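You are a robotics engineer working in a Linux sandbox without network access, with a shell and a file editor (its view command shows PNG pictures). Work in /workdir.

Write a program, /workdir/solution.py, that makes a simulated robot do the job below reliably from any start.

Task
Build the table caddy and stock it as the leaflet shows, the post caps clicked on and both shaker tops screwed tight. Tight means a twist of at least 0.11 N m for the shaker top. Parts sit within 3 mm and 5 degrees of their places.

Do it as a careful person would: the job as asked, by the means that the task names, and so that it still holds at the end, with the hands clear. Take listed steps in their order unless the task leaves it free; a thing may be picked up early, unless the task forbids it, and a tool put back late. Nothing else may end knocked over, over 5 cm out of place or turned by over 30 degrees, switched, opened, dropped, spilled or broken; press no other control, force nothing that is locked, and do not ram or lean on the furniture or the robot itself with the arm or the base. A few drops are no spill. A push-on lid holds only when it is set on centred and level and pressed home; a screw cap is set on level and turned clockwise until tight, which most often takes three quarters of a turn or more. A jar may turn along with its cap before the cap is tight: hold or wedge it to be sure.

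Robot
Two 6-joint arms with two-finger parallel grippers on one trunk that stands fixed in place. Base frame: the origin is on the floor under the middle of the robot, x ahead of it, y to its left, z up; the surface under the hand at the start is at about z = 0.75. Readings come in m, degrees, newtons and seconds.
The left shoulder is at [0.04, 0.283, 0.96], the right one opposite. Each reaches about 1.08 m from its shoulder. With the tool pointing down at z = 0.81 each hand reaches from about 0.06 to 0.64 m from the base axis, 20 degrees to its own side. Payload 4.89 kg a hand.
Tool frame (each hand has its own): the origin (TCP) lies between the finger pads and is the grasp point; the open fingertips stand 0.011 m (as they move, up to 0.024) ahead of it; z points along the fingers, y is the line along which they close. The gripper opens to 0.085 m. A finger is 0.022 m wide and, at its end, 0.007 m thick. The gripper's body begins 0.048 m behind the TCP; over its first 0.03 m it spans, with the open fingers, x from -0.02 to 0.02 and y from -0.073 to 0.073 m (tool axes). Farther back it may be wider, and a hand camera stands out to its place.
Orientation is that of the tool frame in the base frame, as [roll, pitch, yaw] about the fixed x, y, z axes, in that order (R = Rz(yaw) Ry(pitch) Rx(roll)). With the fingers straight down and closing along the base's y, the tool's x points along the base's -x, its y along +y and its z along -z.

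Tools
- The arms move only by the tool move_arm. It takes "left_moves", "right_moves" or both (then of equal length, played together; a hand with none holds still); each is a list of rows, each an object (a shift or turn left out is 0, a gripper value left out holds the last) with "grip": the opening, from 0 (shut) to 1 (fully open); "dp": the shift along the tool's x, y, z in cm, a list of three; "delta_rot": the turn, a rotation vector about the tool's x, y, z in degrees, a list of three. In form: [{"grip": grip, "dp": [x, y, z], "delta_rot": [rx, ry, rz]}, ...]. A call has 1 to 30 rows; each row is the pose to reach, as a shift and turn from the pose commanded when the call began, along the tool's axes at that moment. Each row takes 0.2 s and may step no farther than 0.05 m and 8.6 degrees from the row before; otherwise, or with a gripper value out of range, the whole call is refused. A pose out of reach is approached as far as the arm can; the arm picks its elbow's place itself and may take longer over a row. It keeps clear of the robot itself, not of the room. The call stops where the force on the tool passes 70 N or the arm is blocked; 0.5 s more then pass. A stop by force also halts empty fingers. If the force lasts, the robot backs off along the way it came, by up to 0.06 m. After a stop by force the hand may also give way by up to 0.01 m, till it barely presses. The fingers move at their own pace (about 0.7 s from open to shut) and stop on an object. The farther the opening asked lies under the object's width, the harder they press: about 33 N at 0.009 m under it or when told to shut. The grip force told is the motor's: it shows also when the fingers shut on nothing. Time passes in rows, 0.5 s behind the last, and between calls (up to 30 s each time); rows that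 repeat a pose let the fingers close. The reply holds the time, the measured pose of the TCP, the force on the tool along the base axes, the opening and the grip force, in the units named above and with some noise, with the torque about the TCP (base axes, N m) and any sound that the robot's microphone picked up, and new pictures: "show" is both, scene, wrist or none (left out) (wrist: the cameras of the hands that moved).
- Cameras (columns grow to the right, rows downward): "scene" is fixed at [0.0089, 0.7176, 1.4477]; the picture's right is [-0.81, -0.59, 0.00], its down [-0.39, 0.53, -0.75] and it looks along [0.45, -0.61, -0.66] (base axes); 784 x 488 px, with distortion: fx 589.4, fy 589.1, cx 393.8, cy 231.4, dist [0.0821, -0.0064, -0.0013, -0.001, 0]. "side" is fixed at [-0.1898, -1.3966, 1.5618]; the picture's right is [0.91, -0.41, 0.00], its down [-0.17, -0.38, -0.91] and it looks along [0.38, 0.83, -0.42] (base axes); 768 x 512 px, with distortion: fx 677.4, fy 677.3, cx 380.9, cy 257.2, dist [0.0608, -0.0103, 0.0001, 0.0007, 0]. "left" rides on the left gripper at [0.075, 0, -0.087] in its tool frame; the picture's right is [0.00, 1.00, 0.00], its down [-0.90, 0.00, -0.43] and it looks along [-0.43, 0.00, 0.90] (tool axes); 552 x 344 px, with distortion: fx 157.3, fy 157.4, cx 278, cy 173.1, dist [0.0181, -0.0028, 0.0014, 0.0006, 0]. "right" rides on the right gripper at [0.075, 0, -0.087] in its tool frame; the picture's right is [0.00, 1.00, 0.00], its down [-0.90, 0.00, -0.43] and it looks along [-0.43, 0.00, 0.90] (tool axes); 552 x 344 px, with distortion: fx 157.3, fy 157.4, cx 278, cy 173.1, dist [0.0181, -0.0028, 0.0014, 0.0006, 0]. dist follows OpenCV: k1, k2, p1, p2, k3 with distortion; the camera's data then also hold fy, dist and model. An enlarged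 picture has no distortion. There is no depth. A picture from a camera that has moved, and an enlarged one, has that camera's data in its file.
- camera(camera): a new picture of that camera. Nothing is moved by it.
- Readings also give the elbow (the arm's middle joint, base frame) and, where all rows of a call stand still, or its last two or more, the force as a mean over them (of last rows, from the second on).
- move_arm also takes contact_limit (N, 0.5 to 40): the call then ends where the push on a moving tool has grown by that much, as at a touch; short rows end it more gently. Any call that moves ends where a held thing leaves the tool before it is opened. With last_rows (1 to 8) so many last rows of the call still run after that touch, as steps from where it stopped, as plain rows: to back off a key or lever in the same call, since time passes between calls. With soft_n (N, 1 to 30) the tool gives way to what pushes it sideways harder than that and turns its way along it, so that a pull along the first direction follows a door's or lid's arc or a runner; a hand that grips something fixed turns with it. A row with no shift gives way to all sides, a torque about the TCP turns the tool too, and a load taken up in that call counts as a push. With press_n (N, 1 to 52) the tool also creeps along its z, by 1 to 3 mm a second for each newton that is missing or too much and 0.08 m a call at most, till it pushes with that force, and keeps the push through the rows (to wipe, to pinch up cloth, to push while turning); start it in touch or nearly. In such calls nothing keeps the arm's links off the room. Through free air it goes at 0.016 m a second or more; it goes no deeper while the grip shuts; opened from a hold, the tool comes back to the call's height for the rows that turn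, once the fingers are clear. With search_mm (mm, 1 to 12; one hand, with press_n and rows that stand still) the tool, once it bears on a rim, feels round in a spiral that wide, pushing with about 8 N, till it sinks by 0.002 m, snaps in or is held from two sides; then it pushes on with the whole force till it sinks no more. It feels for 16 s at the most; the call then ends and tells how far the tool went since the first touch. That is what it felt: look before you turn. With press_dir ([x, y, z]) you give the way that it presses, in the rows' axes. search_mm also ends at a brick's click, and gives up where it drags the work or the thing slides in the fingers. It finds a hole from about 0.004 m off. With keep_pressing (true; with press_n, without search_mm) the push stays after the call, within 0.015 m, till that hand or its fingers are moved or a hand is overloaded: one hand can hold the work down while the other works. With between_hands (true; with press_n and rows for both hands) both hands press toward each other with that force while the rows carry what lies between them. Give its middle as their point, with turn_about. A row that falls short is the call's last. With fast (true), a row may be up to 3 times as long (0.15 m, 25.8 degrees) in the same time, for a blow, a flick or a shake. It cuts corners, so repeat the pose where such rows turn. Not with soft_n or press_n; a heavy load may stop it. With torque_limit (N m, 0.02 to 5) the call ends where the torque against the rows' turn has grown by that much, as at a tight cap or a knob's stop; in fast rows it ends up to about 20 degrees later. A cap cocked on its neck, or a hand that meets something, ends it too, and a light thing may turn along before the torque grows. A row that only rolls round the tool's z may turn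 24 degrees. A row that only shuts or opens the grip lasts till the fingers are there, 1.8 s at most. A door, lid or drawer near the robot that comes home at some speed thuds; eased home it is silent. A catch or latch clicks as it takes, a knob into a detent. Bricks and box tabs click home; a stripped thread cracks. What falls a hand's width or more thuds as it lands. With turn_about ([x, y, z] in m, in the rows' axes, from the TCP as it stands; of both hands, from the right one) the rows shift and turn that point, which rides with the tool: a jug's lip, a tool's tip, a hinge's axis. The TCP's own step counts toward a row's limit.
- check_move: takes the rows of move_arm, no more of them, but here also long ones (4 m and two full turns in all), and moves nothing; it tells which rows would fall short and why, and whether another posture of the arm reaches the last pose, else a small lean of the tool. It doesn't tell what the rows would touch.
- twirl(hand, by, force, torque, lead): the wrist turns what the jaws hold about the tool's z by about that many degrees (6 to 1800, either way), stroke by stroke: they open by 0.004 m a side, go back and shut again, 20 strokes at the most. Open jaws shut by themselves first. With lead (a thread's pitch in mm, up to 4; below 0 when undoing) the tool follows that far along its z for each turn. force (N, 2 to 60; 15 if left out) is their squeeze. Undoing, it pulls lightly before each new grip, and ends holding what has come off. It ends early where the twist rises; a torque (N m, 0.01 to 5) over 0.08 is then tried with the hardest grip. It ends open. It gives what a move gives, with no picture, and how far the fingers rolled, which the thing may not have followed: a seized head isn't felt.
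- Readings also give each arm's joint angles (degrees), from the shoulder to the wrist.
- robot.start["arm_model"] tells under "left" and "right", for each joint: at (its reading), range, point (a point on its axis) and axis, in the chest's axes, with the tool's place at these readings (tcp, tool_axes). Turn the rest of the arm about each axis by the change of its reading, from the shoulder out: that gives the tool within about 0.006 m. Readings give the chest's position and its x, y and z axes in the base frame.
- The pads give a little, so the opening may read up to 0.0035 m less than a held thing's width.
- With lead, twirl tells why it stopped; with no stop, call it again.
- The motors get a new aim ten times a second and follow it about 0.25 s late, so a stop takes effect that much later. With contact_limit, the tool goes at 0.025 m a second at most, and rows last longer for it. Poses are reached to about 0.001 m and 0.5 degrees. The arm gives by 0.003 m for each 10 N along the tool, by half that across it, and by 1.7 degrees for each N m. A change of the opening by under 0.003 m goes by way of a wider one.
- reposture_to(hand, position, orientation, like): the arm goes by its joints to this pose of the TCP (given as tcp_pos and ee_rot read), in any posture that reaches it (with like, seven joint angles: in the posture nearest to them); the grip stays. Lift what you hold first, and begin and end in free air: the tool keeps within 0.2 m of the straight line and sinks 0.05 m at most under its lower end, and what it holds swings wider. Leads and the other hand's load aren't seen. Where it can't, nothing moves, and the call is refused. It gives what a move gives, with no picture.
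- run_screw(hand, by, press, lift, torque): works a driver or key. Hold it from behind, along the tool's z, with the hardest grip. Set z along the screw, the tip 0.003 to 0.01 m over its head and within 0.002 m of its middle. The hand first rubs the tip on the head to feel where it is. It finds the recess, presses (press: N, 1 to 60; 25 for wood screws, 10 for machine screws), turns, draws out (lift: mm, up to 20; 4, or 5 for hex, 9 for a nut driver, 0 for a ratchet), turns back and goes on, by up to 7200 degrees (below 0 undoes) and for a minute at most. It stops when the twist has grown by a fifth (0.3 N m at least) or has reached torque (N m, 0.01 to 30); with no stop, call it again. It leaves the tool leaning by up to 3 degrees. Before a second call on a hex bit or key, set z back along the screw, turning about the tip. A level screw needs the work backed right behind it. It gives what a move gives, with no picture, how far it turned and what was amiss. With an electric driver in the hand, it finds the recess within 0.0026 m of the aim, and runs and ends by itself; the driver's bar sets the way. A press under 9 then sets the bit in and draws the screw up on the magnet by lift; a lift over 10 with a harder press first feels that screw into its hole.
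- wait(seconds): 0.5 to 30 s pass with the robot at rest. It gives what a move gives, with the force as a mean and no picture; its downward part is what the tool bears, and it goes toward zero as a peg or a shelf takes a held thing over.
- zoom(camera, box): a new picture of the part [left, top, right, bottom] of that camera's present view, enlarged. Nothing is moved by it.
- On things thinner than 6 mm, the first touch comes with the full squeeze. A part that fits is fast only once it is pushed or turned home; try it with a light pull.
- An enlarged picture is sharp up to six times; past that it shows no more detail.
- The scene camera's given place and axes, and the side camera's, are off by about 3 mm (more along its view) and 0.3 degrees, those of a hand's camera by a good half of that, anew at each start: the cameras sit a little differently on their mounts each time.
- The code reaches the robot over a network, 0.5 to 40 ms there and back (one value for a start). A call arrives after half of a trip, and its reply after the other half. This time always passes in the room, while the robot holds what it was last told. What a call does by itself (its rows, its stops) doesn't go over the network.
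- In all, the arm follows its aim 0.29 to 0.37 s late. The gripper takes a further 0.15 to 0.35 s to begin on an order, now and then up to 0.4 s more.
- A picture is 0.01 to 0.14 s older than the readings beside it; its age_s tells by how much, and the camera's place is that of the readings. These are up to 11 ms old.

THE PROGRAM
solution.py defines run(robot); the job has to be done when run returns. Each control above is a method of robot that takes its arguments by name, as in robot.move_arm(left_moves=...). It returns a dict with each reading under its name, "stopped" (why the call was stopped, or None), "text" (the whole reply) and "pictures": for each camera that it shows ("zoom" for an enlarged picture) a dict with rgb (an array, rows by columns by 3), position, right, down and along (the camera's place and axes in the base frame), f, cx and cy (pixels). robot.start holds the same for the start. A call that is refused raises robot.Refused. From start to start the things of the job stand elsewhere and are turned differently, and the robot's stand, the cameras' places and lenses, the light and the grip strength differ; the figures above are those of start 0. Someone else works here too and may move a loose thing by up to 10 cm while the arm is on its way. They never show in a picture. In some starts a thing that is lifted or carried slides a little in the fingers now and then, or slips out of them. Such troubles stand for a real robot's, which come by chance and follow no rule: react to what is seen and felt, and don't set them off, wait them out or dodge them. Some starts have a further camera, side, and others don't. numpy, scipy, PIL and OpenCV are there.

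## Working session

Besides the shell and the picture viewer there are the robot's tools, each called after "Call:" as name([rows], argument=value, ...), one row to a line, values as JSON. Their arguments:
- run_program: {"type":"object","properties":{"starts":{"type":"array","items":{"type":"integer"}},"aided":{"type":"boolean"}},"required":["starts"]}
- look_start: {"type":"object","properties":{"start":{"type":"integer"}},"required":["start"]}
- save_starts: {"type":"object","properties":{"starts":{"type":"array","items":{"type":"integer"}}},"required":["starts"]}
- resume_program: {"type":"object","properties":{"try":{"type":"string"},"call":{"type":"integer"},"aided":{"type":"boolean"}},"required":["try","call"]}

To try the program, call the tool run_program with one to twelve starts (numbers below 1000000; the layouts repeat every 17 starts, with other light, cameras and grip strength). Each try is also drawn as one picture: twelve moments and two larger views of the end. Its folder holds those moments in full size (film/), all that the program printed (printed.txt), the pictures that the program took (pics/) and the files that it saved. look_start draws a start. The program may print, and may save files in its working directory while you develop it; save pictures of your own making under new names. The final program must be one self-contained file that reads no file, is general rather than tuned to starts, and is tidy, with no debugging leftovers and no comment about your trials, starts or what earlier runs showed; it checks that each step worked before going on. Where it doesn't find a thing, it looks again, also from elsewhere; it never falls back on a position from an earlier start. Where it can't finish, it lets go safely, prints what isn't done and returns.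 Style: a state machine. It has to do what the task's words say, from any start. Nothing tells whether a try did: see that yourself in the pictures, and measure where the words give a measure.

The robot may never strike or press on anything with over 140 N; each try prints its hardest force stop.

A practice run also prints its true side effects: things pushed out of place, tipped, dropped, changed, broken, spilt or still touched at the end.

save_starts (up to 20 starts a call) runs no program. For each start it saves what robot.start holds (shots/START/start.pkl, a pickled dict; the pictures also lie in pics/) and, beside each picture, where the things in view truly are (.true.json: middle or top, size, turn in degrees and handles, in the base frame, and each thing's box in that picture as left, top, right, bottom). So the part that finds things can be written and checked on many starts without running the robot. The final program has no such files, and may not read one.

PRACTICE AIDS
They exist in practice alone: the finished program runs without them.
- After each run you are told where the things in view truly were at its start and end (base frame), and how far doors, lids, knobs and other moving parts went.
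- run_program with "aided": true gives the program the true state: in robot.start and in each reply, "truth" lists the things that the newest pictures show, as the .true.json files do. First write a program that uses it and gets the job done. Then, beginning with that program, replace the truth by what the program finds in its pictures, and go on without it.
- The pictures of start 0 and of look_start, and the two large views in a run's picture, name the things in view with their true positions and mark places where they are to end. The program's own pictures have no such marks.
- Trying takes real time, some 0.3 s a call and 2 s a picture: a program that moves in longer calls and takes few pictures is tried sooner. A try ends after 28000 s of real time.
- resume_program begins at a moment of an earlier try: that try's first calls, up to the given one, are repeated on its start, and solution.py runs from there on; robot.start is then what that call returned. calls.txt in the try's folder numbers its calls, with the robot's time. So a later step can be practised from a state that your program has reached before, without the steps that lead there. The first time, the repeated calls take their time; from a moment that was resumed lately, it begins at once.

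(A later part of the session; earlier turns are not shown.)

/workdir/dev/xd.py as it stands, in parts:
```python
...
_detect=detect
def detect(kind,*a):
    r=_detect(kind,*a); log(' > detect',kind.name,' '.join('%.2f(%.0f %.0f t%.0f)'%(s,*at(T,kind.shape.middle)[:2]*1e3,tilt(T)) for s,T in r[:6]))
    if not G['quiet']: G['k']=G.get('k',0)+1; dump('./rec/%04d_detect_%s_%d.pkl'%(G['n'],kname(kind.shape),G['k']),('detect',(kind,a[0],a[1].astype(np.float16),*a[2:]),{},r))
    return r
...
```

Call:
run_program(starts=[68,70,73,74,76,77,79,80,81,82,83,84])

```text
start 68: the program ran to its end; ended at 1476 s after 885 calls; force stops 0; side effects: none; picture: runs/045_start68/film.png
truly, at the start (base frame, m): caddy base middle [0.48, 0.125, 0.791], turned -90.0 degrees; handle board middle [0.438, 0.48, 0.833], turned -5.0 degrees; long board middle [0.435, 0.44, 0.785], turned -5.0 degrees; end board middle [0.36, 0.359, 0.785], turned -5.0 degrees; cross divider middle [0.357, 0.316, 0.785], turned -5.0 degrees; long board middle [0.431, 0.397, 0.785], turned -5.0 degrees; end board middle [0.496, 0.349, 0.785], turned -5.0 degrees; cross divider middle [0.492, 0.306, 0.785], turned -5.0 degrees; salt pot middle [0.353, 0.069, 0.789], turned 111.0 degrees; pepper pot middle [0.343, 0.198, 0.789], turned 100.0 degrees; chilli pot middle [0.312, -0.217, 0.797], turned -173.0 degrees; toothpick pot middle [0.319, -0.377, 0.79], turned 61.0 degrees; sugar sachet carton middle [0.428, -0.081, 0.792], turned -16.0 degrees; cream napkin wad middle [0.525, -0.095, 0.81], turned -90.0 degrees; post cap middle [0.582, -0.079, 0.757], turned 101.0 degrees; post cap middle [0.427, -0.363, 0.757], turned -73.0 degrees
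truly, at the end (base frame, m): caddy base middle [0.48, 0.126, 0.791], turned -90.0 degrees; handle board middle [0.481, 0.127, 0.843], turned -90.0 degrees; long board middle [0.425, 0.126, 0.795], turned -90.0 degrees; end board middle [0.481, 0.013, 0.795], turned 0.0 degrees; cross divider middle [0.481, 0.068, 0.796], turned -2.0 degrees; long board middle [0.535, 0.126, 0.795], turned -90.0 degrees; end board middle [0.481, 0.241, 0.795], turned 0.0 degrees; cross divider middle [0.481, 0.186, 0.795], turned -2.0 degrees; salt pot middle [0.455, 0.211, 0.807], turned 90.0 degrees; pepper pot middle [0.455, 0.042, 0.807], turned 91.0 degrees; chilli pot middle [0.507, 0.21, 0.807], turned -90.0 degrees; toothpick pot middle [0.506, 0.041, 0.808], turned -1.0 degrees; sugar sachet carton middle [0.453, 0.126, 0.802], turned -90.0 degrees; cream napkin wad middle [0.507, 0.127, 0.82], turned -90.0 degrees; post cap middle [0.426, 0.24, 0.831], turned -173.0 degrees; post cap middle [0.535, 0.24, 0.831], turned -12.0 degrees
885 The caddy is built and stocked.

start 70: the program crashed; ended at 210 s after 169 calls; force stops 0; side effects: none; picture: runs/045_start70/film.png
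truly, at the start (base frame, m): caddy base middle [0.592, 0.181, 0.791], turned -94.0 degrees; handle board middle [0.532, 0.548, 0.833], turned -1.0 degrees; long board middle [0.531, 0.508, 0.785], turned -1.0 degrees; end board middle [0.462, 0.423, 0.785], turned -1.0 degrees; cross divider middle [0.462, 0.38, 0.785], turned -1.0 degrees; long board middle [0.531, 0.465, 0.785], turned -1.0 degrees; end board middle [0.598, 0.421, 0.785], turned -1.0 degrees; cross divider middle [0.597, 0.378, 0.785], turned -1.0 degrees; salt pot middle [0.407, -0.29, 0.789], turned 46.0 degrees; pepper pot middle [0.41, 0.061, 0.793], turned 28.0 degrees; chilli pot middle [0.427, -0.049, 0.797], turned -176.0 degrees; toothpick pot middle [0.687, -0.082, 0.79], turned -94.0 degrees; sugar sachet carton middle [0.598, -0.212, 0.792], turned -167.0 degrees; cream napkin wad middle [0.619, -0.041, 0.81], turned -92.0 degrees; post cap middle [0.465, 0.292, 0.757], turned -55.0 degrees; post cap middle [0.462, 0.135, 0.757], turned -152.0 degrees
truly, at the end (base frame, m): caddy base middle [0.592, 0.181, 0.791], turned -94.0 degrees; handle board middle [0.532, 0.548, 0.833], turned -1.0 degrees; long board middle [0.531, 0.508, 0.785], turned -1.0 degrees; end board middle [0.462, 0.423, 0.785], turned -1.0 degrees; cross divider middle [0.462, 0.38, 0.785], turned -1.0 degrees; long board middle [0.531, 0.465, 0.785], turned -1.0 degrees; end board middle [0.598, 0.421, 0.785], turned -1.0 degrees; cross divider middle [0.597, 0.378, 0.785], turned -1.0 degrees; salt pot middle [0.407, -0.29, 0.789], turned 46.0 degrees; pepper pot middle [0.41, 0.061, 0.793], turned 28.0 degrees; chilli pot middle [0.427, -0.049, 0.797], turned -176.0 degrees; toothpick pot middle [0.687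, -0.082, 0.79], turned -94.0 degrees; sugar sachet carton middle [0.598, -0.212, 0.792], turned -167.0 degrees; cream napkin wad middle [0.619, -0.041, 0.81], turned -92.0 degrees; post cap middle [0.465, 0.292, 0.757], turned -55.0 degrees; post cap middle [0.462, 0.135, 0.757], turned -152.0 degrees
Traceback (most recent call last):
  File "solution.py", line 2330, in run
    try: job.run()
         ~~~~~~~^^
  File "solution.py", line 1996, in run
    state = state()
  File "solution.py", line 2307, in g
    return f(self)
  File "solution.py", line 2035, in count
    self.seek(kind)
    ~~~~~~~~~^^^^^^
  File "solution.py", line 1444, in seek
    suspects = [Part(kind, T) for _, T in detect(kind, views, heights, taken, 12, least=0.1)]
                                          ~~~~~~^^^^^^^^^^^^^^^^^^^^^^^^^^^^^^^^^^^^^^^^^^^^
TypeError: detect() got an unexpected keyword argument 'least'

start 73: the program crashed; ended at 787 s after 539 calls; force stops 0; side effects: none; picture: runs/045_start73/film.png
truly, at the start (base frame, m): caddy base middle [0.533, 0.118, 0.791], turned 15.0 degrees; handle board middle [0.556, 0.443, 0.833], turned -6.0 degrees; long board middle [0.552, 0.403, 0.785], turned -6.0 degrees; end board middle [0.475, 0.325, 0.785], turned -6.0 degrees; cross divider middle [0.47, 0.282, 0.785], turned -6.0 degrees; long board middle [0.547, 0.36, 0.785], turned -6.0 degrees; end board middle [0.61, 0.31, 0.785], turned -6.0 degrees; cross divider middle [0.606, 0.267, 0.785], turned -6.0 degrees; salt pot middle [0.559, -0.397, 0.789], turned 49.0 degrees; pepper pot middle [0.401, -0.415, 0.789], turned 136.0 degrees; chilli pot middle [0.559, -0.255, 0.797], turned -23.0 degrees; toothpick pot middle [0.6, -0.321, 0.798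], turned 74.0 degrees; sugar sachet carton middle [0.552, -0.099, 0.792], turned 113.0 degrees; cream napkin wad middle [0.625, -0.145, 0.81], turned -90.0 degrees; post cap middle [0.383, -0.148, 0.763], turned 71.0 degrees; post cap middle [0.48, -0.033, 0.757], turned 175.0 degrees
truly, at the end (base frame, m): caddy base middle [0.533, 0.118, 0.791], turned 15.0 degrees; handle board middle [0.532, 0.118, 0.843], turned 15.0 degrees; long board middle [0.518, 0.171, 0.795], turned -165.0 degrees; end board middle [0.423, 0.088, 0.795], turned -74.0 degrees; cross divider middle [0.476, 0.103, 0.795], turned -75.0 degrees; long board middle [0.548, 0.066, 0.795], turned 15.0 degrees; end board middle [0.642, 0.148, 0.795], turned -75.0 degrees; cross divider middle [0.589, 0.134, 0.795], turned -75.0 degrees; salt pot middle [0.559, -0.397, 0.789], turned 49.0 degrees; pepper pot middle [0.401, -0.415, 0.789], turned 136.0 degrees; chilli pot middle [0.559, -0.255, 0.797], turned -23.0 degrees; toothpick pot middle [0.6, -0.321, 0.798], turned 74.0 degrees; sugar sachet carton middle [0.552, -0.099, 0.792], turned 113.0 degrees; cream napkin wad middle [0.625, -0.145, 0.81], turned -90.0 degrees; post cap middle [0.632, 0.196, 0.835], turned -169.0 degrees; post cap middle [0.48, -0.033, 0.757], turned 175.0 degrees
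349 Trouble: the handle does not enter its slots.
497 Trouble: the post cap did not click on.
514 Trouble: the post cap did not click on.
518 Trouble: the post cap slipped out of the fingers.
Traceback (most recent call last):
  File "solution.py", line 2330, in run
    try: job.run()
         ~~~~~~~^^
  File "solution.py", line 1996, in run
    state = state()
  File "solution.py", line 2307, in g
    return f(self)
  File "solution.py", line 2061, in take
    part = self.part = self.confirm(self.part)
                       ~~~~~~~~~~~~^^^^^^^^^^^
  File "solution.py", line 1456, in confirm
    found = self.seek(part.kind, part.middle)
  File "solution.py", line 1444, in seek
    suspects = [Part(kind, T) for _, T in detect(kind, views, heights, taken, 12, least=0.1)]
                                          ~~~~~~^^^^^^^^^^^^^^^^^^^^^^^^^^^^^^^^^^^^^^^^^^^^
TypeError: detect() got an unexpected keyword argument 'least'

start 74: the program crashed; ended at 214 s after 160 calls; force stops 0; side effects: none; picture: runs/045_start74/film.png
truly, at the start (base frame, m): caddy base middle [0.486, 0.137, 0.791], turned -41.0 degrees; handle board middle [0.497, 0.481, 0.833], turned 1.0 degrees; long board middle [0.498, 0.441, 0.785], turned 1.0 degrees; end board middle [0.431, 0.354, 0.785], turned 1.0 degrees; cross divider middle [0.431, 0.311, 0.785], turned 1.0 degrees; long board middle [0.498, 0.398, 0.785], turned 1.0 degrees; end board middle [0.567, 0.356, 0.785], turned 1.0 degrees; cross divider middle [0.567, 0.313, 0.785], turned 1.0 degrees; salt pot middle [0.471, -0.376, 0.789], turned 157.0 degrees; pepper pot middle [0.502, -0.326, 0.792], turned -88.0 degrees; chilli pot middle [0.503, -0.23, 0.797], turned -90.0 degrees; toothpick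 pot middle [0.575, -0.23, 0.798], turned -90.0 degrees; sugar sachet carton middle [0.501, -0.125, 0.792], turned 113.0 degrees; cream napkin wad middle [0.575, -0.095, 0.81], turned -90.0 degrees; post cap middle [0.602, -0.329, 0.757], turned 90.0 degrees; post cap middle [0.401, -0.065, 0.765], turned 84.0 degrees
truly, at the end (base frame, m): caddy base middle [0.486, 0.137, 0.791], turned -41.0 degrees; handle board middle [0.497, 0.481, 0.833], turned 1.0 degrees; long board middle [0.498, 0.441, 0.785], turned 1.0 degrees; end board middle [0.431, 0.354, 0.785], turned 1.0 degrees; cross divider middle [0.431, 0.311, 0.785], turned 1.0 degrees; long board middle [0.498, 0.398, 0.785], turned 1.0 degrees; end board middle [0.567, 0.356, 0.785], turned 1.0 degrees; cross divider middle [0.567, 0.313, 0.785], turned 1.0 degrees; salt pot middle [0.471, -0.376, 0.789], turned 157.0 degrees; pepper pot middle [0.502, -0.326, 0.792], turned -88.0 degrees; chilli pot middle [0.503, -0.23, 0.797], turned -90.0 degrees; toothpick pot middle [0.575, -0.23, 0.798], turned -90.0 degrees; sugar sachet carton middle [0.501, -0.125, 0.792], turned 113.0 degrees; cream napkin wad middle [0.575, -0.095, 0.81], turned -90.0 degrees; post cap middle [0.602, -0.329, 0.757], turned 90.0 degrees; post cap middle [0.401, -0.065, 0.765], turned 84.0 degrees
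Traceback (most recent call last):
  File "solution.py", line 2330, in run
    try: job.run()
         ~~~~~~~^^
  File "solution.py", line 1996, in run
    state = state()
  File "solution.py", line 2307, in g
    return f(self)
  File "solution.py", line 2035, in count
    self.seek(kind)
    ~~~~~~~~~^^^^^^
  File "solution.py", line 1444, in seek
    suspects = [Part(kind, T) for _, T in detect(kind, views, heights, taken, 12, least=0.1)]
                                          ~~~~~~^^^^^^^^^^^^^^^^^^^^^^^^^^^^^^^^^^^^^^^^^^^^
TypeError: detect() got an unexpected keyword argument 'least'

start 76: the program did not end by itself; ended at 37 s after 34 calls; force stops 0; side effects: none; picture: runs/045_start76/film.png
truly, at the start (base frame, m): caddy base middle [0.515, 0.185, 0.791], turned -90.0 degrees; handle board middle [0.458, 0.548, 0.833], turned 9.0 degrees; long board middle [0.465, 0.508, 0.785], turned 9.0 degrees; end board middle [0.412, 0.412, 0.785], turned 9.0 degrees; cross divider middle [0.419, 0.37, 0.785], turned 9.0 degrees; long board middle [0.472, 0.466, 0.785], turned 9.0 degrees; end board middle [0.546, 0.435, 0.785], turned 9.0 degrees; cross divider middle [0.553, 0.392, 0.785], turned 9.0 degrees; salt pot middle [0.625, 0.205, 0.789], turned -175.0 degrees; pepper pot middle [0.519, -0.324, 0.789], turned 52.0 degrees; chilli pot middle [0.528, -0.213, 0.797], turned 88.0 degrees; toothpick pot middle [0.333, -0.016, 0.798], turned 51.0 degrees; sugar sachet carton middle [0.434, -0.016, 0.792], turned 13.0 degrees; cream napkin wad middle [0.566, -0.037, 0.81], turned -87.0 degrees; post cap middle [0.362, 0.134, 0.757], turned -35.0 degrees; post cap middle [0.648, -0.096, 0.757], turned -121.0 degrees
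truly, at the end (base frame, m): caddy base middle [0.515, 0.185, 0.791], turned -90.0 degrees; handle board middle [0.458, 0.548, 0.833], turned 9.0 degrees; long board middle [0.465, 0.508, 0.785], turned 9.0 degrees; end board middle [0.412, 0.412, 0.785], turned 9.0 degrees; cross divider middle [0.419, 0.37, 0.785], turned 9.0 degrees; long board middle [0.472, 0.466, 0.785], turned 9.0 degrees; end board middle [0.546, 0.435, 0.785], turned 9.0 degrees; cross divider middle [0.553, 0.392, 0.785], turned 9.0 degrees; salt pot middle [0.625, 0.205, 0.789], turned -175.0 degrees; pepper pot middle [0.519, -0.324, 0.789], turned 52.0 degrees; chilli pot middle [0.528, -0.213, 0.797], turned 88.0 degrees; toothpick pot middle [0.333, -0.016, 0.798], turned 51.0 degrees; sugar sachet carton middle [0.434, -0.016, 0.792], turned 13.0 degrees; cream napkin wad middle [0.566, -0.037, 0.81], turned -87.0 degrees; post cap middle [0.362, 0.134, 0.757], turned -35.0 degrees; post cap middle [0.648, -0.096, 0.757], turned -121.0 degrees

start 77: the program ran to its end; ended at 1557 s after 1048 calls; force stops 0; side effects: none; picture: runs/045_start77/film.png
truly, at the start (base frame, m): caddy base middle [0.444, 0.125, 0.791], turned -89.0 degrees; handle board middle [0.447, 0.488, 0.833], turned 5.0 degrees; long board middle [0.45, 0.447, 0.785], turned 5.0 degrees; end board middle [0.389, 0.356, 0.785], turned 5.0 degrees; cross divider middle [0.393, 0.313, 0.785], turned 5.0 degrees; long board middle [0.454, 0.405, 0.785], turned 5.0 degrees; end board middle [0.525, 0.367, 0.785], turned 5.0 degrees; cross divider middle [0.528, 0.324, 0.785], turned 5.0 degrees; salt pot middle [0.529, -0.332, 0.789], turned 43.0 degrees; pepper pot middle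 [0.45, -0.335, 0.789], turned 125.0 degrees; chilli pot middle [0.478, -0.208, 0.797], turned -166.0 degrees; toothpick pot middle [0.369, -0.072, 0.798], turned -66.0 degrees; sugar sachet carton middle [0.453, -0.095, 0.792], turned -90.0 degrees; cream napkin wad middle [0.525, -0.095, 0.81], turned -90.0 degrees; post cap middle [0.353, -0.224, 0.765], turned -4.0 degrees; post cap middle [0.278, -0.303, 0.757], turned 28.0 degrees
truly, at the end (base frame, m): caddy base middle [0.413, 0.125, 0.791], turned -102.0 degrees; handle board middle [0.415, 0.126, 0.843], turned -102.0 degrees; long board middle [0.359, 0.136, 0.795], turned -102.0 degrees; end board middle [0.39, 0.014, 0.795], turned -12.0 degrees; cross divider middle [0.4, 0.068, 0.795], turned -12.0 degrees; long board middle [0.467, 0.114, 0.795], turned -102.0 degrees; end board middle [0.437, 0.237, 0.795], turned -12.0 degrees; cross divider middle [0.424, 0.183, 0.795], turned -12.0 degrees; salt pot middle [0.405, 0.212, 0.807], turned -12.0 degrees; pepper pot middle [0.37, 0.042, 0.807], turned 168.0 degrees; chilli pot middle [0.455, 0.202, 0.807], turned 79.0 degrees; toothpick pot middle [0.42, 0.035, 0.808], turned -13.0 degrees; sugar sachet carton middle [0.366, -0.209, 0.809], turned -125.0 degrees; cream napkin wad middle [0.525, -0.095, 0.81], turned -90.0 degrees; post cap middle [0.383, 0.248, 0.831], turned 103.0 degrees; post cap middle [0.443, 0.002, 0.831], turned -17.0 degrees
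658 Trouble: the shaker top slipped out of the fingers.
670 Trouble: the base is not where it was.
872 Trouble: the sugar carton is not where it was.
907 Trouble: the sugar carton does not enter its pocket.
933 Trouble: the sugar carton does not enter its pocket.
959 Trouble: the sugar carton does not enter its pocket.
985 Trouble: the sugar carton does not enter its pocket.
1011 Trouble: the sugar carton does not enter its pocket.
1037 Trouble: the sugar carton does not enter its pocket.
1048 Not done: one sugar carton is not fitted; one napkin wad is not fitted; one shaker top is not tight.

start 79: the program ran to its end; ended at 1311 s after 853 calls; force stops 0; side effects: none; picture: runs/045_start79/film.png
truly, at the start (base frame, m): caddy base middle [0.55, 0.148, 0.791], turned -91.0 degrees; handle board middle [0.519, 0.52, 0.833], turned 7.0 degrees; long board middle [0.524, 0.48, 0.785], turned 7.0 degrees; end board middle [0.467, 0.386, 0.785], turned 7.0 degrees; cross divider middle [0.472, 0.344, 0.785], turned 7.0 degrees; long board middle [0.529, 0.437, 0.785], turned 7.0 degrees; end board middle [0.602, 0.403, 0.785], turned 7.0 degrees; cross divider middle [0.607, 0.36, 0.785], turned 7.0 degrees; salt pot middle [0.514, -0.014, 0.794], turned 1.0 degrees; pepper pot middle [0.413, -0.127, 0.797], turned -14.0 degrees; chilli pot middle [0.437, -0.058, 0.797], turned -152.0 degrees; toothpick pot middle [0.611, -0.274, 0.798], turned -173.0 degrees; sugar sachet carton middle [0.54, -0.141, 0.792], turned -84.0 degrees; cream napkin wad middle [0.625, -0.095, 0.81], turned -90.0 degrees; post cap middle [0.693, 0.092, 0.757], turned 69.0 degrees; post cap middle [0.709, -0.102, 0.757], turned 80.0 degrees
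truly, at the end (base frame, m): caddy base middle [0.551, 0.148, 0.791], turned -90.0 degrees; handle board middle [0.552, 0.148, 0.843], turned -90.0 degrees; long board middle [0.496, 0.148, 0.795], turned -90.0 degrees; end board middle [0.551, 0.034, 0.795], turned 0.0 degrees; cross divider middle [0.552, 0.089, 0.795], turned -2.0 degrees; long board middle [0.606, 0.148, 0.795], turned -90.0 degrees; end board middle [0.553, 0.262, 0.795], turned 0.0 degrees; cross divider middle [0.553, 0.206, 0.795], turned 1.0 degrees; salt pot middle [0.527, 0.232, 0.807], turned -1.0 degrees; pepper pot middle [0.525, 0.064, 0.807], turned 0.0 degrees; chilli pot middle [0.577, 0.232, 0.807], turned 180.0 degrees; toothpick pot middle [0.576, 0.063, 0.808], turned 89.0 degrees; sugar sachet carton middle [0.525, 0.148, 0.802], turned -90.0 degrees; cream napkin wad middle [0.578, 0.147, 0.82], turned -91.0 degrees; post cap middle [0.498, 0.262, 0.831], turned 116.0 degrees; post cap middle [0.607, 0.261, 0.831], turned -156.0 degrees
853 The caddy is built and stocked.

start 80: the program crashed; ended at 209 s after 165 calls; force stops 0; side effects: none; picture: runs/045_start80/film.png
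truly, at the start (base frame, m): caddy base middle [0.531, 0.104, 0.791], turned 0.0 degrees; handle board middle [0.549, 0.4, 0.833], turned -9.0 degrees; long board middle [0.542, 0.36, 0.785], turned -9.0 degrees; end board middle [0.462, 0.286, 0.785], turned -9.0 degrees; cross divider middle [0.455, 0.243, 0.785], turned -9.0 degrees; long board middle [0.536, 0.318, 0.785], turned -9.0 degrees; end board middle [0.596, 0.265, 0.785], turned -9.0 degrees; cross divider middle [0.59, 0.222, 0.785], turned -9.0 degrees; salt pot middle [0.484, -0.01, 0.789], turned 93.0 degrees; pepper pot middle [0.471, -0.179, 0.797], turned 150.0 degrees; chilli pot middle [0.44, -0.078, 0.789], turned 139.0 degrees; toothpick pot middle [0.547, -0.297, 0.798], turned -47.0 degrees; sugar sachet carton middle [0.545, -0.164, 0.792], turned 80.0 degrees; cream napkin wad middle [0.625, -0.195, 0.81], turned -90.0 degrees; post cap middle [0.384, -0.14, 0.763], turned -131.0 degrees; post cap middle [0.405, -0.246, 0.765], turned -77.0 degrees
truly, at the end (base frame, m): caddy base middle [0.531, 0.104, 0.791], turned 0.0 degrees; handle board middle [0.549, 0.4, 0.833], turned -9.0 degrees; long board middle [0.542, 0.36, 0.785], turned -9.0 degrees; end board middle [0.462, 0.286, 0.785], turned -9.0 degrees; cross divider middle [0.455, 0.243, 0.785], turned -9.0 degrees; long board middle [0.536, 0.318, 0.785], turned -9.0 degrees; end board middle [0.596, 0.265, 0.785], turned -9.0 degrees; cross divider middle [0.59, 0.222, 0.785], turned -9.0 degrees; salt pot middle [0.484, -0.01, 0.789], turned 93.0 degrees; pepper pot middle [0.471, -0.179, 0.797], turned 150.0 degrees; chilli pot middle [0.44, -0.078, 0.789], turned 139.0 degrees; toothpick pot middle [0.547, -0.297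, 0.798], turned -47.0 degrees; sugar sachet carton middle [0.545, -0.164, 0.792], turned 80.0 degrees; cream napkin wad middle [0.625, -0.195, 0.81], turned -90.0 degrees; post cap middle [0.384, -0.14, 0.763], turned -131.0 degrees; post cap middle [0.405, -0.246, 0.765], turned -77.0 degrees
Traceback (most recent call last):
  File "solution.py", line 2330, in run
    try: job.run()
         ~~~~~~~^^
  File "solution.py", line 1996, in run
    state = state()
  File "solution.py", line 2307, in g
    return f(self)
  File "solution.py", line 2035, in count
    self.seek(kind)
    ~~~~~~~~~^^^^^^
  File "solution.py", line 1444, in seek
    suspects = [Part(kind, T) for _, T in detect(kind, views, heights, taken, 12, least=0.1)]
                                          ~~~~~~^^^^^^^^^^^^^^^^^^^^^^^^^^^^^^^^^^^^^^^^^^^^
TypeError: detect() got an unexpected keyword argument 'least'

start 81: the program ran to its end; ended at 1510 s after 938 calls; force stops 0; side effects: none; picture: runs/045_start81/film.png
truly, at the start (base frame, m): caddy base middle [0.633, 0.112, 0.791], turned -100.0 degrees; handle board middle [0.568, 0.479, 0.833], turned 6.0 degrees; long board middle [0.572, 0.439, 0.785], turned 6.0 degrees; end board middle [0.513, 0.346, 0.785], turned 6.0 degrees; cross divider middle [0.518, 0.303, 0.785], turned 6.0 degrees; long board middle [0.577, 0.396, 0.785], turned 6.0 degrees; end board middle [0.649, 0.36, 0.785], turned 6.0 degrees; cross divider middle [0.653, 0.317, 0.785], turned 6.0 degrees; salt pot middle [0.463, 0.108, 0.789], turned -17.0 degrees; pepper pot middle [0.539, -0.202, 0.797], turned -147.0 degrees; chilli pot middle [0.697, -0.363, 0.793], turned 25.0 degrees; toothpick pot middle [0.518, -0.412, 0.79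], turned -34.0 degrees; sugar sachet carton middle [0.603, -0.145, 0.792], turned -90.0 degrees; cream napkin wad middle [0.675, -0.145, 0.81], turned -90.0 degrees; post cap middle [0.433, 0.179, 0.757], turned 41.0 degrees; post cap middle [0.499, -0.265, 0.765], turned -107.0 degrees
truly, at the end (base frame, m): caddy base middle [0.631, 0.113, 0.791], turned -100.0 degrees; handle board middle [0.632, 0.112, 0.843], turned -100.0 degrees; long board middle [0.577, 0.122, 0.795], turned -100.0 degrees; end board middle [0.611, 0.0, 0.795], turned -10.0 degrees; cross divider middle [0.622, 0.055, 0.795], turned -9.0 degrees; long board middle [0.685, 0.103, 0.795], turned -100.0 degrees; end board middle [0.652, 0.225, 0.795], turned -10.0 degrees; cross divider middle [0.643, 0.17, 0.795], turned -10.0 degrees; salt pot middle [0.621, 0.201, 0.807], turned -12.0 degrees; pepper pot middle [0.591, 0.035, 0.807], turned 170.0 degrees; chilli pot middle [0.671, 0.191, 0.807], turned 79.0 degrees; toothpick pot middle [0.641, 0.025, 0.808], turned 80.0 degrees; sugar sachet carton middle [0.605, 0.117, 0.802], turned -100.0 degrees; cream napkin wad middle [0.659, 0.107, 0.82], turned -100.0 degrees; post cap middle [0.665, -0.009, 0.831], turned -9.0 degrees; post cap middle [0.705, 0.215, 0.831], turned -1.0 degrees
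938 The caddy is built and stocked.

start 82: the program did not end by itself; ended at 36 s after 34 calls; force stops 0; side effects: none; picture: runs/045_start82/film.png
truly, at the start (base frame, m): caddy base middle [0.627, 0.131, 0.791], turned -97.0 degrees; handle board middle [0.556, 0.514, 0.833], turned 14.0 degrees; long board middle [0.566, 0.475, 0.785], turned 14.0 degrees; end board middle [0.521, 0.375, 0.785], turned 14.0 degrees; cross divider middle [0.531, 0.333, 0.785], turned 14.0 degrees; long board middle [0.576, 0.433, 0.785], turned 14.0 degrees; end board middle [0.653, 0.408, 0.785], turned 14.0 degrees; cross divider middle [0.663, 0.366, 0.785], turned 14.0 degrees; salt pot middle [0.434, 0.015, 0.789], turned 100.0 degrees; pepper pot middle [0.448, -0.136, 0.797], turned -90.0 degrees; chilli pot middle [0.549, -0.24, 0.797], turned -10.0 degrees; toothpick pot middle [0.512, -0.044, 0.798], turned -84.0 degrees; sugar sachet carton middle [0.641, -0.365, 0.77], turned 9.0 degrees; cream napkin wad middle [0.675, -0.095, 0.81], turned -90.0 degrees; post cap middle [0.587, -0.168, 0.765], turned -40.0 degrees; post cap middle [0.505, 0.097, 0.757], turned -122.0 degrees
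truly, at the end (base frame, m): caddy base middle [0.627, 0.131, 0.791], turned -97.0 degrees; handle board middle [0.556, 0.514, 0.833], turned 14.0 degrees; long board middle [0.566, 0.475, 0.785], turned 14.0 degrees; end board middle [0.521, 0.375, 0.785], turned 14.0 degrees; cross divider middle [0.531, 0.333, 0.785], turned 14.0 degrees; long board middle [0.576, 0.433, 0.785], turned 14.0 degrees; end board middle [0.653, 0.408, 0.785], turned 14.0 degrees; cross divider middle [0.663, 0.366, 0.785], turned 14.0 degrees; salt pot middle [0.434, 0.015, 0.789], turned 100.0 degrees; pepper pot middle [0.448, -0.136, 0.797], turned -90.0 degrees; chilli pot middle [0.549, -0.24, 0.797], turned -10.0 degrees; toothpick pot middle [0.512, -0.044, 0.798], turned -84.0 degrees; sugar sachet carton middle [0.641, -0.365, 0.77], turned 9.0 degrees; cream napkin wad middle [0.675, -0.095, 0.81], turned -90.0 degrees; post cap middle [0.587, -0.168, 0.765], turned -40.0 degrees; post cap middle [0.505, 0.097, 0.757], turned -122.0 degrees

start 83: the program ran to its end; ended at 1344 s after 854 calls; force stops 0; side effects: none; picture: runs/045_start83/film.png
truly, at the start (base frame, m): caddy base middle [0.535, 0.085, 0.791], turned -94.0 degrees; handle board middle [0.553, 0.45, 0.833], turned -1.0 degrees; long board middle [0.552, 0.41, 0.785], turned -1.0 degrees; end board middle [0.483, 0.325, 0.785], turned -1.0 degrees; cross divider middle [0.482, 0.282, 0.785], turned -1.0 degrees; long board middle [0.552, 0.367, 0.785], turned -1.0 degrees; end board middle [0.619, 0.323, 0.785], turned -1.0 degrees; cross divider middle [0.618, 0.28, 0.785], turned -1.0 degrees; salt pot middle [0.665, 0.177, 0.789], turned -65.0 degrees; pepper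 pot middle [0.485, -0.213, 0.797], turned 83.0 degrees; chilli pot middle [0.466, -0.124, 0.797], turned -170.0 degrees; toothpick pot middle [0.476, -0.387, 0.79], turned 106.0 degrees; sugar sachet carton middle [0.407, -0.318, 0.792], turned -84.0 degrees; cream napkin wad middle [0.625, -0.145, 0.81], turned -90.0 degrees; post cap middle [0.635, -0.272, 0.765], turned -77.0 degrees; post cap middle [0.395, -0.092, 0.765], turned -104.0 degrees
truly, at the end (base frame, m): caddy base middle [0.535, 0.084, 0.791], turned -94.0 degrees; handle board middle [0.536, 0.084, 0.843], turned -94.0 degrees; long board middle [0.48, 0.087, 0.795], turned -94.0 degrees; end board middle [0.528, -0.03, 0.795], turned -4.0 degrees; cross divider middle [0.532, 0.025, 0.795], turned -2.0 degrees; long board middle [0.589, 0.081, 0.795], turned -94.0 degrees; end board middle [0.543, 0.198, 0.795], turned -4.0 degrees; cross divider middle [0.539, 0.143, 0.796], turned -1.0 degrees; salt pot middle [0.514, 0.17, 0.807], turned -94.0 degrees; pepper pot middle [0.503, 0.002, 0.807], turned 176.0 degrees; chilli pot middle [0.567, 0.166, 0.807], turned 176.0 degrees; toothpick pot middle [0.554, -0.002, 0.808], turned 86.0 degrees; sugar sachet carton middle [0.508, 0.085, 0.802], turned -93.0 degrees; cream napkin wad middle [0.562, 0.082, 0.82], turned -94.0 degrees; post cap middle [0.596, 0.194, 0.831], turned 39.0 degrees; post cap middle [0.473, -0.026, 0.831], turned -94.0 degrees
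854 The caddy is built and stocked.

start 84: the program did not end by itself; ended at 96 s after 84 calls; force stops 0; side effects: none; picture: runs/045_start84/film.png
truly, at the start (base frame, m): caddy base middle [0.467, 0.135, 0.791], turned 92.0 degrees; handle board middle [0.455, 0.489, 0.833], turned -8.0 degrees; long board middle [0.449, 0.449, 0.785], turned -8.0 degrees; end board middle [0.37, 0.373, 0.785], turned -8.0 degrees; cross divider middle [0.364, 0.33, 0.785], turned -8.0 degrees; long board middle [0.443, 0.406, 0.785], turned -8.0 degrees; end board middle [0.505, 0.354, 0.785], turned -8.0 degrees; cross divider middle [0.499, 0.312, 0.785], turned -8.0 degrees; salt pot middle [0.399, -0.16, 0.797], turned -21.0 degrees; pepper pot middle [0.342, 0.037, 0.789], turned 94.0 degrees; chilli pot middle [0.513, -0.196, 0.797], turned 81.0 degrees; toothpick pot middle [0.566, -0.302, 0.794], turned -106.0 degrees; sugar sachet carton middle [0.313, 0.166, 0.784], turned 111.0 degrees; cream napkin wad middle [0.516, -0.099, 0.81], turned -92.0 degrees; post cap middle [0.574, 0.008, 0.757], turned 67.0 degrees; post cap middle [0.279, 0.015, 0.757], turned -161.0 degrees
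truly, at the end (base frame, m): caddy base middle [0.467, 0.135, 0.791], turned 92.0 degrees; handle board middle [0.455, 0.489, 0.833], turned -8.0 degrees; long board middle [0.449, 0.449, 0.785], turned -8.0 degrees; end board middle [0.37, 0.373, 0.785], turned -8.0 degrees; cross divider middle [0.364, 0.33, 0.785], turned -8.0 degrees; long board middle [0.443, 0.406, 0.785], turned -8.0 degrees; end board middle [0.505, 0.354, 0.785], turned -8.0 degrees; cross divider middle [0.499, 0.312, 0.785], turned -8.0 degrees; salt pot middle [0.399, -0.16, 0.797], turned -21.0 degrees; pepper pot middle [0.342, 0.037, 0.789], turned 94.0 degrees; chilli pot middle [0.513, -0.196, 0.797], turned 81.0 degrees; toothpick pot middle [0.566, -0.302, 0.794], turned -106.0 degrees; sugar sachet carton middle [0.313, 0.166, 0.784], turned 111.0 degrees; cream napkin wad middle [0.516, -0.099, 0.81], turned -92.0 degrees; post cap middle [0.574, 0.008, 0.757], turned 67.0 degrees; post cap middle [0.279, 0.015, 0.757], turned -161.0 degrees
```

```bash
cd /workdir; sed -i 's/^def detect(kind,\*a):/def detect(kind,*a,**k):/; s/r=_detect(kind,\*a); log/r=_detect(kind,*a,**k); log/' dev/xd.py; for s in 76 82 84; do ls runs/045_start$s; cat runs/045_start$s/printed.txt; tail -3 runs/045_start$s/log.txt | cut -c1-200; tail -2 runs/045_start$s/calls.txt | cut -c1-200; done; free -m; cat /sys/fs/cgroup/memory.max /sys/fs/cgroup/memory.peak /sys/fs/cgroup/memory.events 2>/dev/null; dmesg 2>/dev/null | tail -5; grep END runs/045*/log.txt; df -h /workdir
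```

```text
calls.txt
film
film.png
log.txt
pics
printed.txt
solution.py
    29 34.0 r 4   True [ 531.6 -475.1 1151.4] err [ 1.6 -0.1 -1.6] [ 0.   0.  -0.1] F=[ 0.2 -0.9 -0.2] M=[0.   0.01 0.01] w=85.2 
    31 35.5 r 4   True [ 530.4 -554.3 1152.4] err [ 0.4  0.7 -0.6] [-0.  -0.  -0.1] F=[-0.2  0.4  0. ] M=[ 0.02 -0.01  0.01] w=85.2 
    33 37.0 r 4   True [ 530.2 -634.6 1156. ] err [0.2 0.4 3. ] [-0.  -0.  -0.1] F=[ 0.  -0.1  0. ] M=[ 0.06 -0.02  0.02] w=85.2 
33 37.0 s move_arm
34 37.0 s zoom
calls.txt
film
film.png
log.txt
pics
printed.txt
rec
solution.py
    31 34.9 r 4   True [ 530.  -558.1 1153.9] err [ 0.  -3.1  0.9] [0.1 0.1 0. ] F=[ 0.   0.2 -0.5] M=[0.   0.01 0.  ] w=84.9 
    33 36.4 r 4   True [ 528.8 -636.8 1153.3] err [-1.2 -1.8  0.3] [-0.   0.1  0. ] F=[ 1.1 -0.1  0.1] M=[ 0.01 -0.04  0.  ] w=84.9 
 > detect base 0.67(627 132 t0)
33 36.4 s move_arm
34 36.4 s zoom
calls.txt
film
film.png
log.txt
pics
printed.txt
rec
solution.py
 > detect pepper pot 
 > detect shaker top 1.15(377 -378 t179) 1.12(327 -261 t177) 0.59(536 -552 t91) 0.57(548 -392 t90) 0.56(722 -545 t114) 0.55(729 -473 t114)
 > detect post cap 1.18(575 8 t1) 1.13(385 -30 t6) 1.12(455 -3 t0) 1.10(279 15 t0)
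83 95.6 s zoom
84 95.6 s zoom
               total        used        free      shared  buff/cache   available
Mem:            3987         360        3558          13         300        3626
Swap:              0           0           0
runs/045_start68/log.txt: > 208 study END sup 0.78 n 226 d=(-0.2 0.1 0.8) r=(0.0 -0.0 0.0) (360.1 359.5 757.4) yaw -4.5 tilt 0.0 col 0.84
runs/045_start68/log.txt: > 210 still_there END sup 0.87 n 72 d=(-0.0 0.0 0.0) r=(-0.0 -0.0 -0.1) (360.1 359.5 757.4) yaw -4.6 tilt 0.0 
runs/045_start68/log.txt: > 222 refit_load END sup 0.77 n 117 d=(0.3 0.2 0.8) r=(0.1 0.2 0.2) (479.3 10.7 857.5) yaw -0.3 tilt 0.5 
runs/045_start68/log.txt: > 242 study END sup 0.75 n 195 d=(-0.3 0.4 0.3) r=(0.1 -0.0 -0.1) (495.5 349.0 757.0) yaw -4.6 tilt 0.1 col 0.82
runs/045_start68/log.txt: > 244 still_there END sup 0.85 n 113 d=(0.0 -0.2 0.1) r=(-0.1 -0.0 -0.0) (495.5 348.8 757.0) yaw -4.7 tilt 0.1 
runs/045_start68/log.txt: > 255 refit_load END sup 0.76 n 106 d=(0.5 -0.2 1.2) r=(0.1 -0.1 0.1) (481.9 238.5 858.7) yaw -0.1 tilt 0.3 
runs/045_start68/log.txt: > 277 examine END sup 0.80 n 207 d=(-0.1 0.8 -0.1) r=(0.1 -0.0 0.0) (479.5 13.0 767.8) yaw -0.1 tilt 0.1 
runs/045_start68/log.txt: > 277 examine END sup 0.66 n 177 d=(-0.6 0.8 0.3) r=(0.0 -0.0 0.1) (479.5 241.0 768.2) yaw 0.0 tilt 0.0 
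runs/045_start68/log.txt:END 1476s real 1562 cpu 139 base (480.5 126.1 749.7) yaw -90.0 tilt 0.0
runs/045_start70/log.txt:END 210s real 394 cpu 64 base (592.4 180.7 750.0) yaw -94.3 tilt 0.0
runs/045_start73/log.txt: > 213 study END sup 0.79 n 163 d=(-0.5 0.0 -0.5) r=(-0.1 -0.0 0.0) (474.8 324.8 757.1) yaw -6.2 tilt 0.1 col 0.75
runs/045_start73/log.txt: > 215 still_there END sup 0.81 n 64 d=(0.1 0.1 0.0) r=(-0.1 -0.0 -0.1) (474.9 324.9 757.1) yaw -6.2 tilt 0.1 
runs/045_start73/log.txt: > 224 refit_load END sup 0.72 n 133 d=(-0.2 -0.0 1.4) r=(-0.0 0.3 0.1) (423.0 87.4 860.1) yaw -74.1 tilt 0.2 
runs/045_start73/log.txt: > 245 study END sup 0.64 n 226 d=(-0.4 0.2 -0.3) r=(-0.0 -0.0 0.1) (610.1 310.4 757.3) yaw -6.1 tilt 0.0 col 0.84
runs/045_start73/log.txt: > 247 still_there END sup 0.83 n 64 d=(0.2 -0.2 0.0) r=(0.1 -0.0 -0.1) (610.3 310.2 757.4) yaw -6.2 tilt 0.0 
runs/045_start73/log.txt: > 256 refit_load END sup 0.76 n 137 d=(-0.0 0.4 0.6) r=(0.2 -0.1 -0.0) (643.5 149.4 858.9) yaw -74.2 tilt 0.3 
runs/045_start73/log.txt: > 278 examine END sup 0.67 n 265 d=(-0.4 -0.1 0.0) r=(-0.1 -0.0 0.0) (422.9 88.7 768.0) yaw -74.6 tilt 0.1 
runs/045_start73/log.txt: > 278 examine END sup 0.74 n 208 d=(-0.4 -0.2 0.5) r=(0.2 -0.0 -0.1) (642.8 148.9 768.5) yaw -74.7 tilt 0.2 
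runs/045_start73/log.txt:END 787s real 831 cpu 88 base (532.8 118.8 749.9) yaw -164.5 tilt 0.0
runs/045_start74/log.txt:END 214s real 397 cpu 64 base (486.0 136.7 749.6) yaw -40.9 tilt 0.0
runs/045_start77/log.txt: > 209 study END sup 0.75 n 228 d=(-0.1 0.6 0.7) r=(0.1 -0.0 0.0) (389.2 356.4 757.7) yaw 4.7 tilt 0.1 col 0.78
runs/045_start77/log.txt: > 211 still_there END sup 0.92 n 70 d=(-0.1 -0.1 -0.0) r=(0.0 0.0 -0.1) (389.1 356.2 757.7) yaw 4.6 tilt 0.1 
runs/045_start77/log.txt: > 220 refit_load END sup 0.76 n 122 d=(0.4 -0.1 0.0) r=(-0.2 -0.4 -0.1) (447.3 12.4 857.9) yaw 1.1 tilt 0.4 
runs/045_start77/log.txt: > 240 study END sup 0.72 n 211 d=(-0.2 0.4 0.6) r=(0.1 -0.0 0.0) (524.7 367.2 757.7) yaw 4.7 tilt 0.1 col 0.78
runs/045_start77/log.txt: > 242 still_there END sup 0.93 n 69 d=(0.1 0.3 -0.0) r=(0.0 0.0 -0.1) (524.7 367.5 757.7) yaw 4.6 tilt 0.1 
runs/045_start77/log.txt: > 251 refit_load END sup 0.81 n 141 d=(0.0 -0.3 0.1) r=(-0.1 -0.2 -0.2) (440.7 239.8 858.5) yaw 1.4 tilt 0.2 
runs/045_start77/log.txt: > 273 examine END sup 0.93 n 194 d=(-0.6 0.4 -0.3) r=(0.0 -0.0 0.2) (446.7 12.1 767.5) yaw 1.6 tilt 0.0 
runs/045_start77/log.txt: > 273 examine END sup 0.75 n 177 d=(0.1 0.6 -0.2) r=(-0.1 0.0 0.0) (441.7 240.2 767.6) yaw 1.4 tilt 0.1 
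runs/045_start77/log.txt:END 1557s real 1563 cpu 132 base (413.1 125.1 747.7) yaw -102.1 tilt 0.0
runs/045_start79/log.txt: > 214 study END sup 0.76 n 227 d=(-0.1 -0.1 0.6) r=(0.1 -0.0 -0.0) (466.9 386.5 757.7) yaw 7.0 tilt 0.0 col 0.83
runs/045_start79/log.txt: > 216 still_there END sup 0.95 n 69 d=(-0.3 0.1 0.0) r=(-0.0 -0.0 -0.1) (466.6 386.6 757.7) yaw 6.9 tilt 0.0 
runs/045_start79/log.txt: > 225 refit_load END sup 0.76 n 127 d=(-0.2 0.4 0.1) r=(-0.1 -0.1 -0.2) (549.3 33.3 858.8) yaw -0.6 tilt 0.2 
runs/045_start79/log.txt: > 245 study END sup 0.81 n 207 d=(-0.2 0.0 0.6) r=(-0.0 -0.0 -0.0) (601.7 403.3 757.7) yaw 7.0 tilt 0.0 col 0.80
runs/045_start79/log.txt: > 247 still_there END sup 0.89 n 71 d=(-0.2 -0.1 -0.0) r=(0.0 0.0 -0.0) (601.6 403.2 757.7) yaw 7.0 tilt 0.0 
runs/045_start79/log.txt: > 256 refit_load END sup 0.77 n 147 d=(0.2 -0.2 -0.0) r=(-0.2 -0.1 -0.0) (551.6 263.4 859.2) yaw -0.4 tilt 0.4 
runs/045_start79/log.txt: > 278 examine END sup 0.92 n 189 d=(0.5 -0.5 -0.4) r=(0.0 0.0 -0.1) (550.3 33.1 767.6) yaw -0.5 tilt 0.0 
runs/045_start79/log.txt: > 278 examine END sup 0.67 n 178 d=(-0.1 -0.1 -0.1) r=(0.0 0.0 0.2) (551.3 261.6 767.6) yaw -0.3 tilt 0.0 
runs/045_start79/log.txt:END 1311s real 1414 cpu 112 base (551.3 147.8 749.4) yaw -90.4 tilt 0.1
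runs/045_start80/log.txt:END 209s real 371 cpu 62 base (530.9 103.8 749.8) yaw -180.0 tilt 0.0
runs/045_start81/log.txt: > 211 study END sup 0.76 n 227 d=(-0.5 0.1 0.4) r=(0.2 0.0 0.1) (513.5 346.3 757.4) yaw 5.9 tilt 0.1 col 0.84
runs/045_start81/log.txt: > 213 still_there END sup 0.86 n 66 d=(0.0 0.2 0.0) r=(-0.0 0.0 -0.1) (513.5 346.5 757.4) yaw 5.8 tilt 0.1 
runs/045_start81/log.txt: > 222 refit_load END sup 0.70 n 128 d=(-0.2 -0.1 0.0) r=(0.0 -0.1 -0.2) (612.8 -0.1 857.7) yaw -10.4 tilt 0.2 
runs/045_start81/log.txt: > 245 study END sup 0.79 n 225 d=(-0.5 0.2 0.4) r=(0.1 0.0 0.0) (648.8 360.2 757.4) yaw 5.9 tilt 0.1 col 0.82
runs/045_start81/log.txt: > 247 still_there END sup 0.86 n 66 d=(-0.1 0.3 0.0) r=(0.0 0.0 -0.1) (648.7 360.4 757.4) yaw 5.7 tilt 0.1 
runs/045_start81/log.txt: > 256 refit_load END sup 0.82 n 104 d=(-1.1 0.6 -0.4) r=(-0.0 0.2 0.1) (652.7 225.8 857.7) yaw -9.8 tilt 0.1 
runs/045_start81/log.txt: > 278 examine END sup 0.83 n 247 d=(-0.2 0.2 -0.4) r=(-0.1 -0.0 -0.0) (611.9 0.4 767.1) yaw -10.5 tilt 0.1 
runs/045_start81/log.txt: > 278 examine END sup 0.83 n 110 d=(0.5 -0.3 -0.5) r=(0.0 0.0 0.0) (653.8 224.0 767.0) yaw -10.4 tilt 0.0 
runs/045_start81/log.txt:END 1510s real 1554 cpu 118 base (631.4 112.8 749.6) yaw -100.3 tilt 0.0
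runs/045_start83/log.txt: > 212 study END sup 0.67 n 225 d=(-0.6 -0.1 0.0) r=(0.0 -0.0 0.1) (483.1 324.7 758.0) yaw -0.7 tilt 0.0 col 0.83
runs/045_start83/log.txt: > 214 still_there END sup 0.82 n 74 d=(0.0 -0.1 0.0) r=(-0.0 -0.0 -0.1) (483.1 324.5 758.0) yaw -0.8 tilt 0.0 
runs/045_start83/log.txt: > 225 refit_load END sup 0.72 n 130 d=(-0.2 -0.6 -0.2) r=(0.0 -0.4 -0.2) (527.5 -30.9 857.6) yaw -4.0 tilt 0.5 
runs/045_start83/log.txt: > 245 study END sup 0.70 n 223 d=(-0.7 -0.1 -0.0) r=(-0.0 -0.0 0.1) (618.9 322.9 757.9) yaw -0.7 tilt 0.0 col 0.83
runs/045_start83/log.txt: > 247 still_there END sup 0.81 n 76 d=(0.4 -0.1 0.0) r=(-0.0 -0.0 -0.1) (619.3 322.8 758.0) yaw -0.7 tilt 0.1 
runs/045_start83/log.txt: > 257 refit_load END sup 0.76 n 148 d=(0.6 -0.2 -0.0) r=(-0.1 -0.3 0.0) (544.2 198.6 856.4) yaw -3.8 tilt 0.5 
runs/045_start83/log.txt: > 279 examine END sup 0.79 n 262 d=(-0.3 0.6 0.0) r=(0.1 -0.0 0.1) (527.5 -28.8 767.9) yaw -3.6 tilt 0.1 
runs/045_start83/log.txt: > 279 examine END sup 0.66 n 193 d=(0.3 -0.2 0.1) r=(0.1 -0.0 0.1) (542.7 197.9 768.0) yaw -3.7 tilt 0.1 
runs/045_start83/log.txt:END 1344s real 1466 cpu 119 base (534.4 84.1 749.8) yaw -93.7 tilt 0.0
Filesystem      Size  Used Avail Use% Mounted on
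/dev/vda        252G  4.0G   78G   5% /
```

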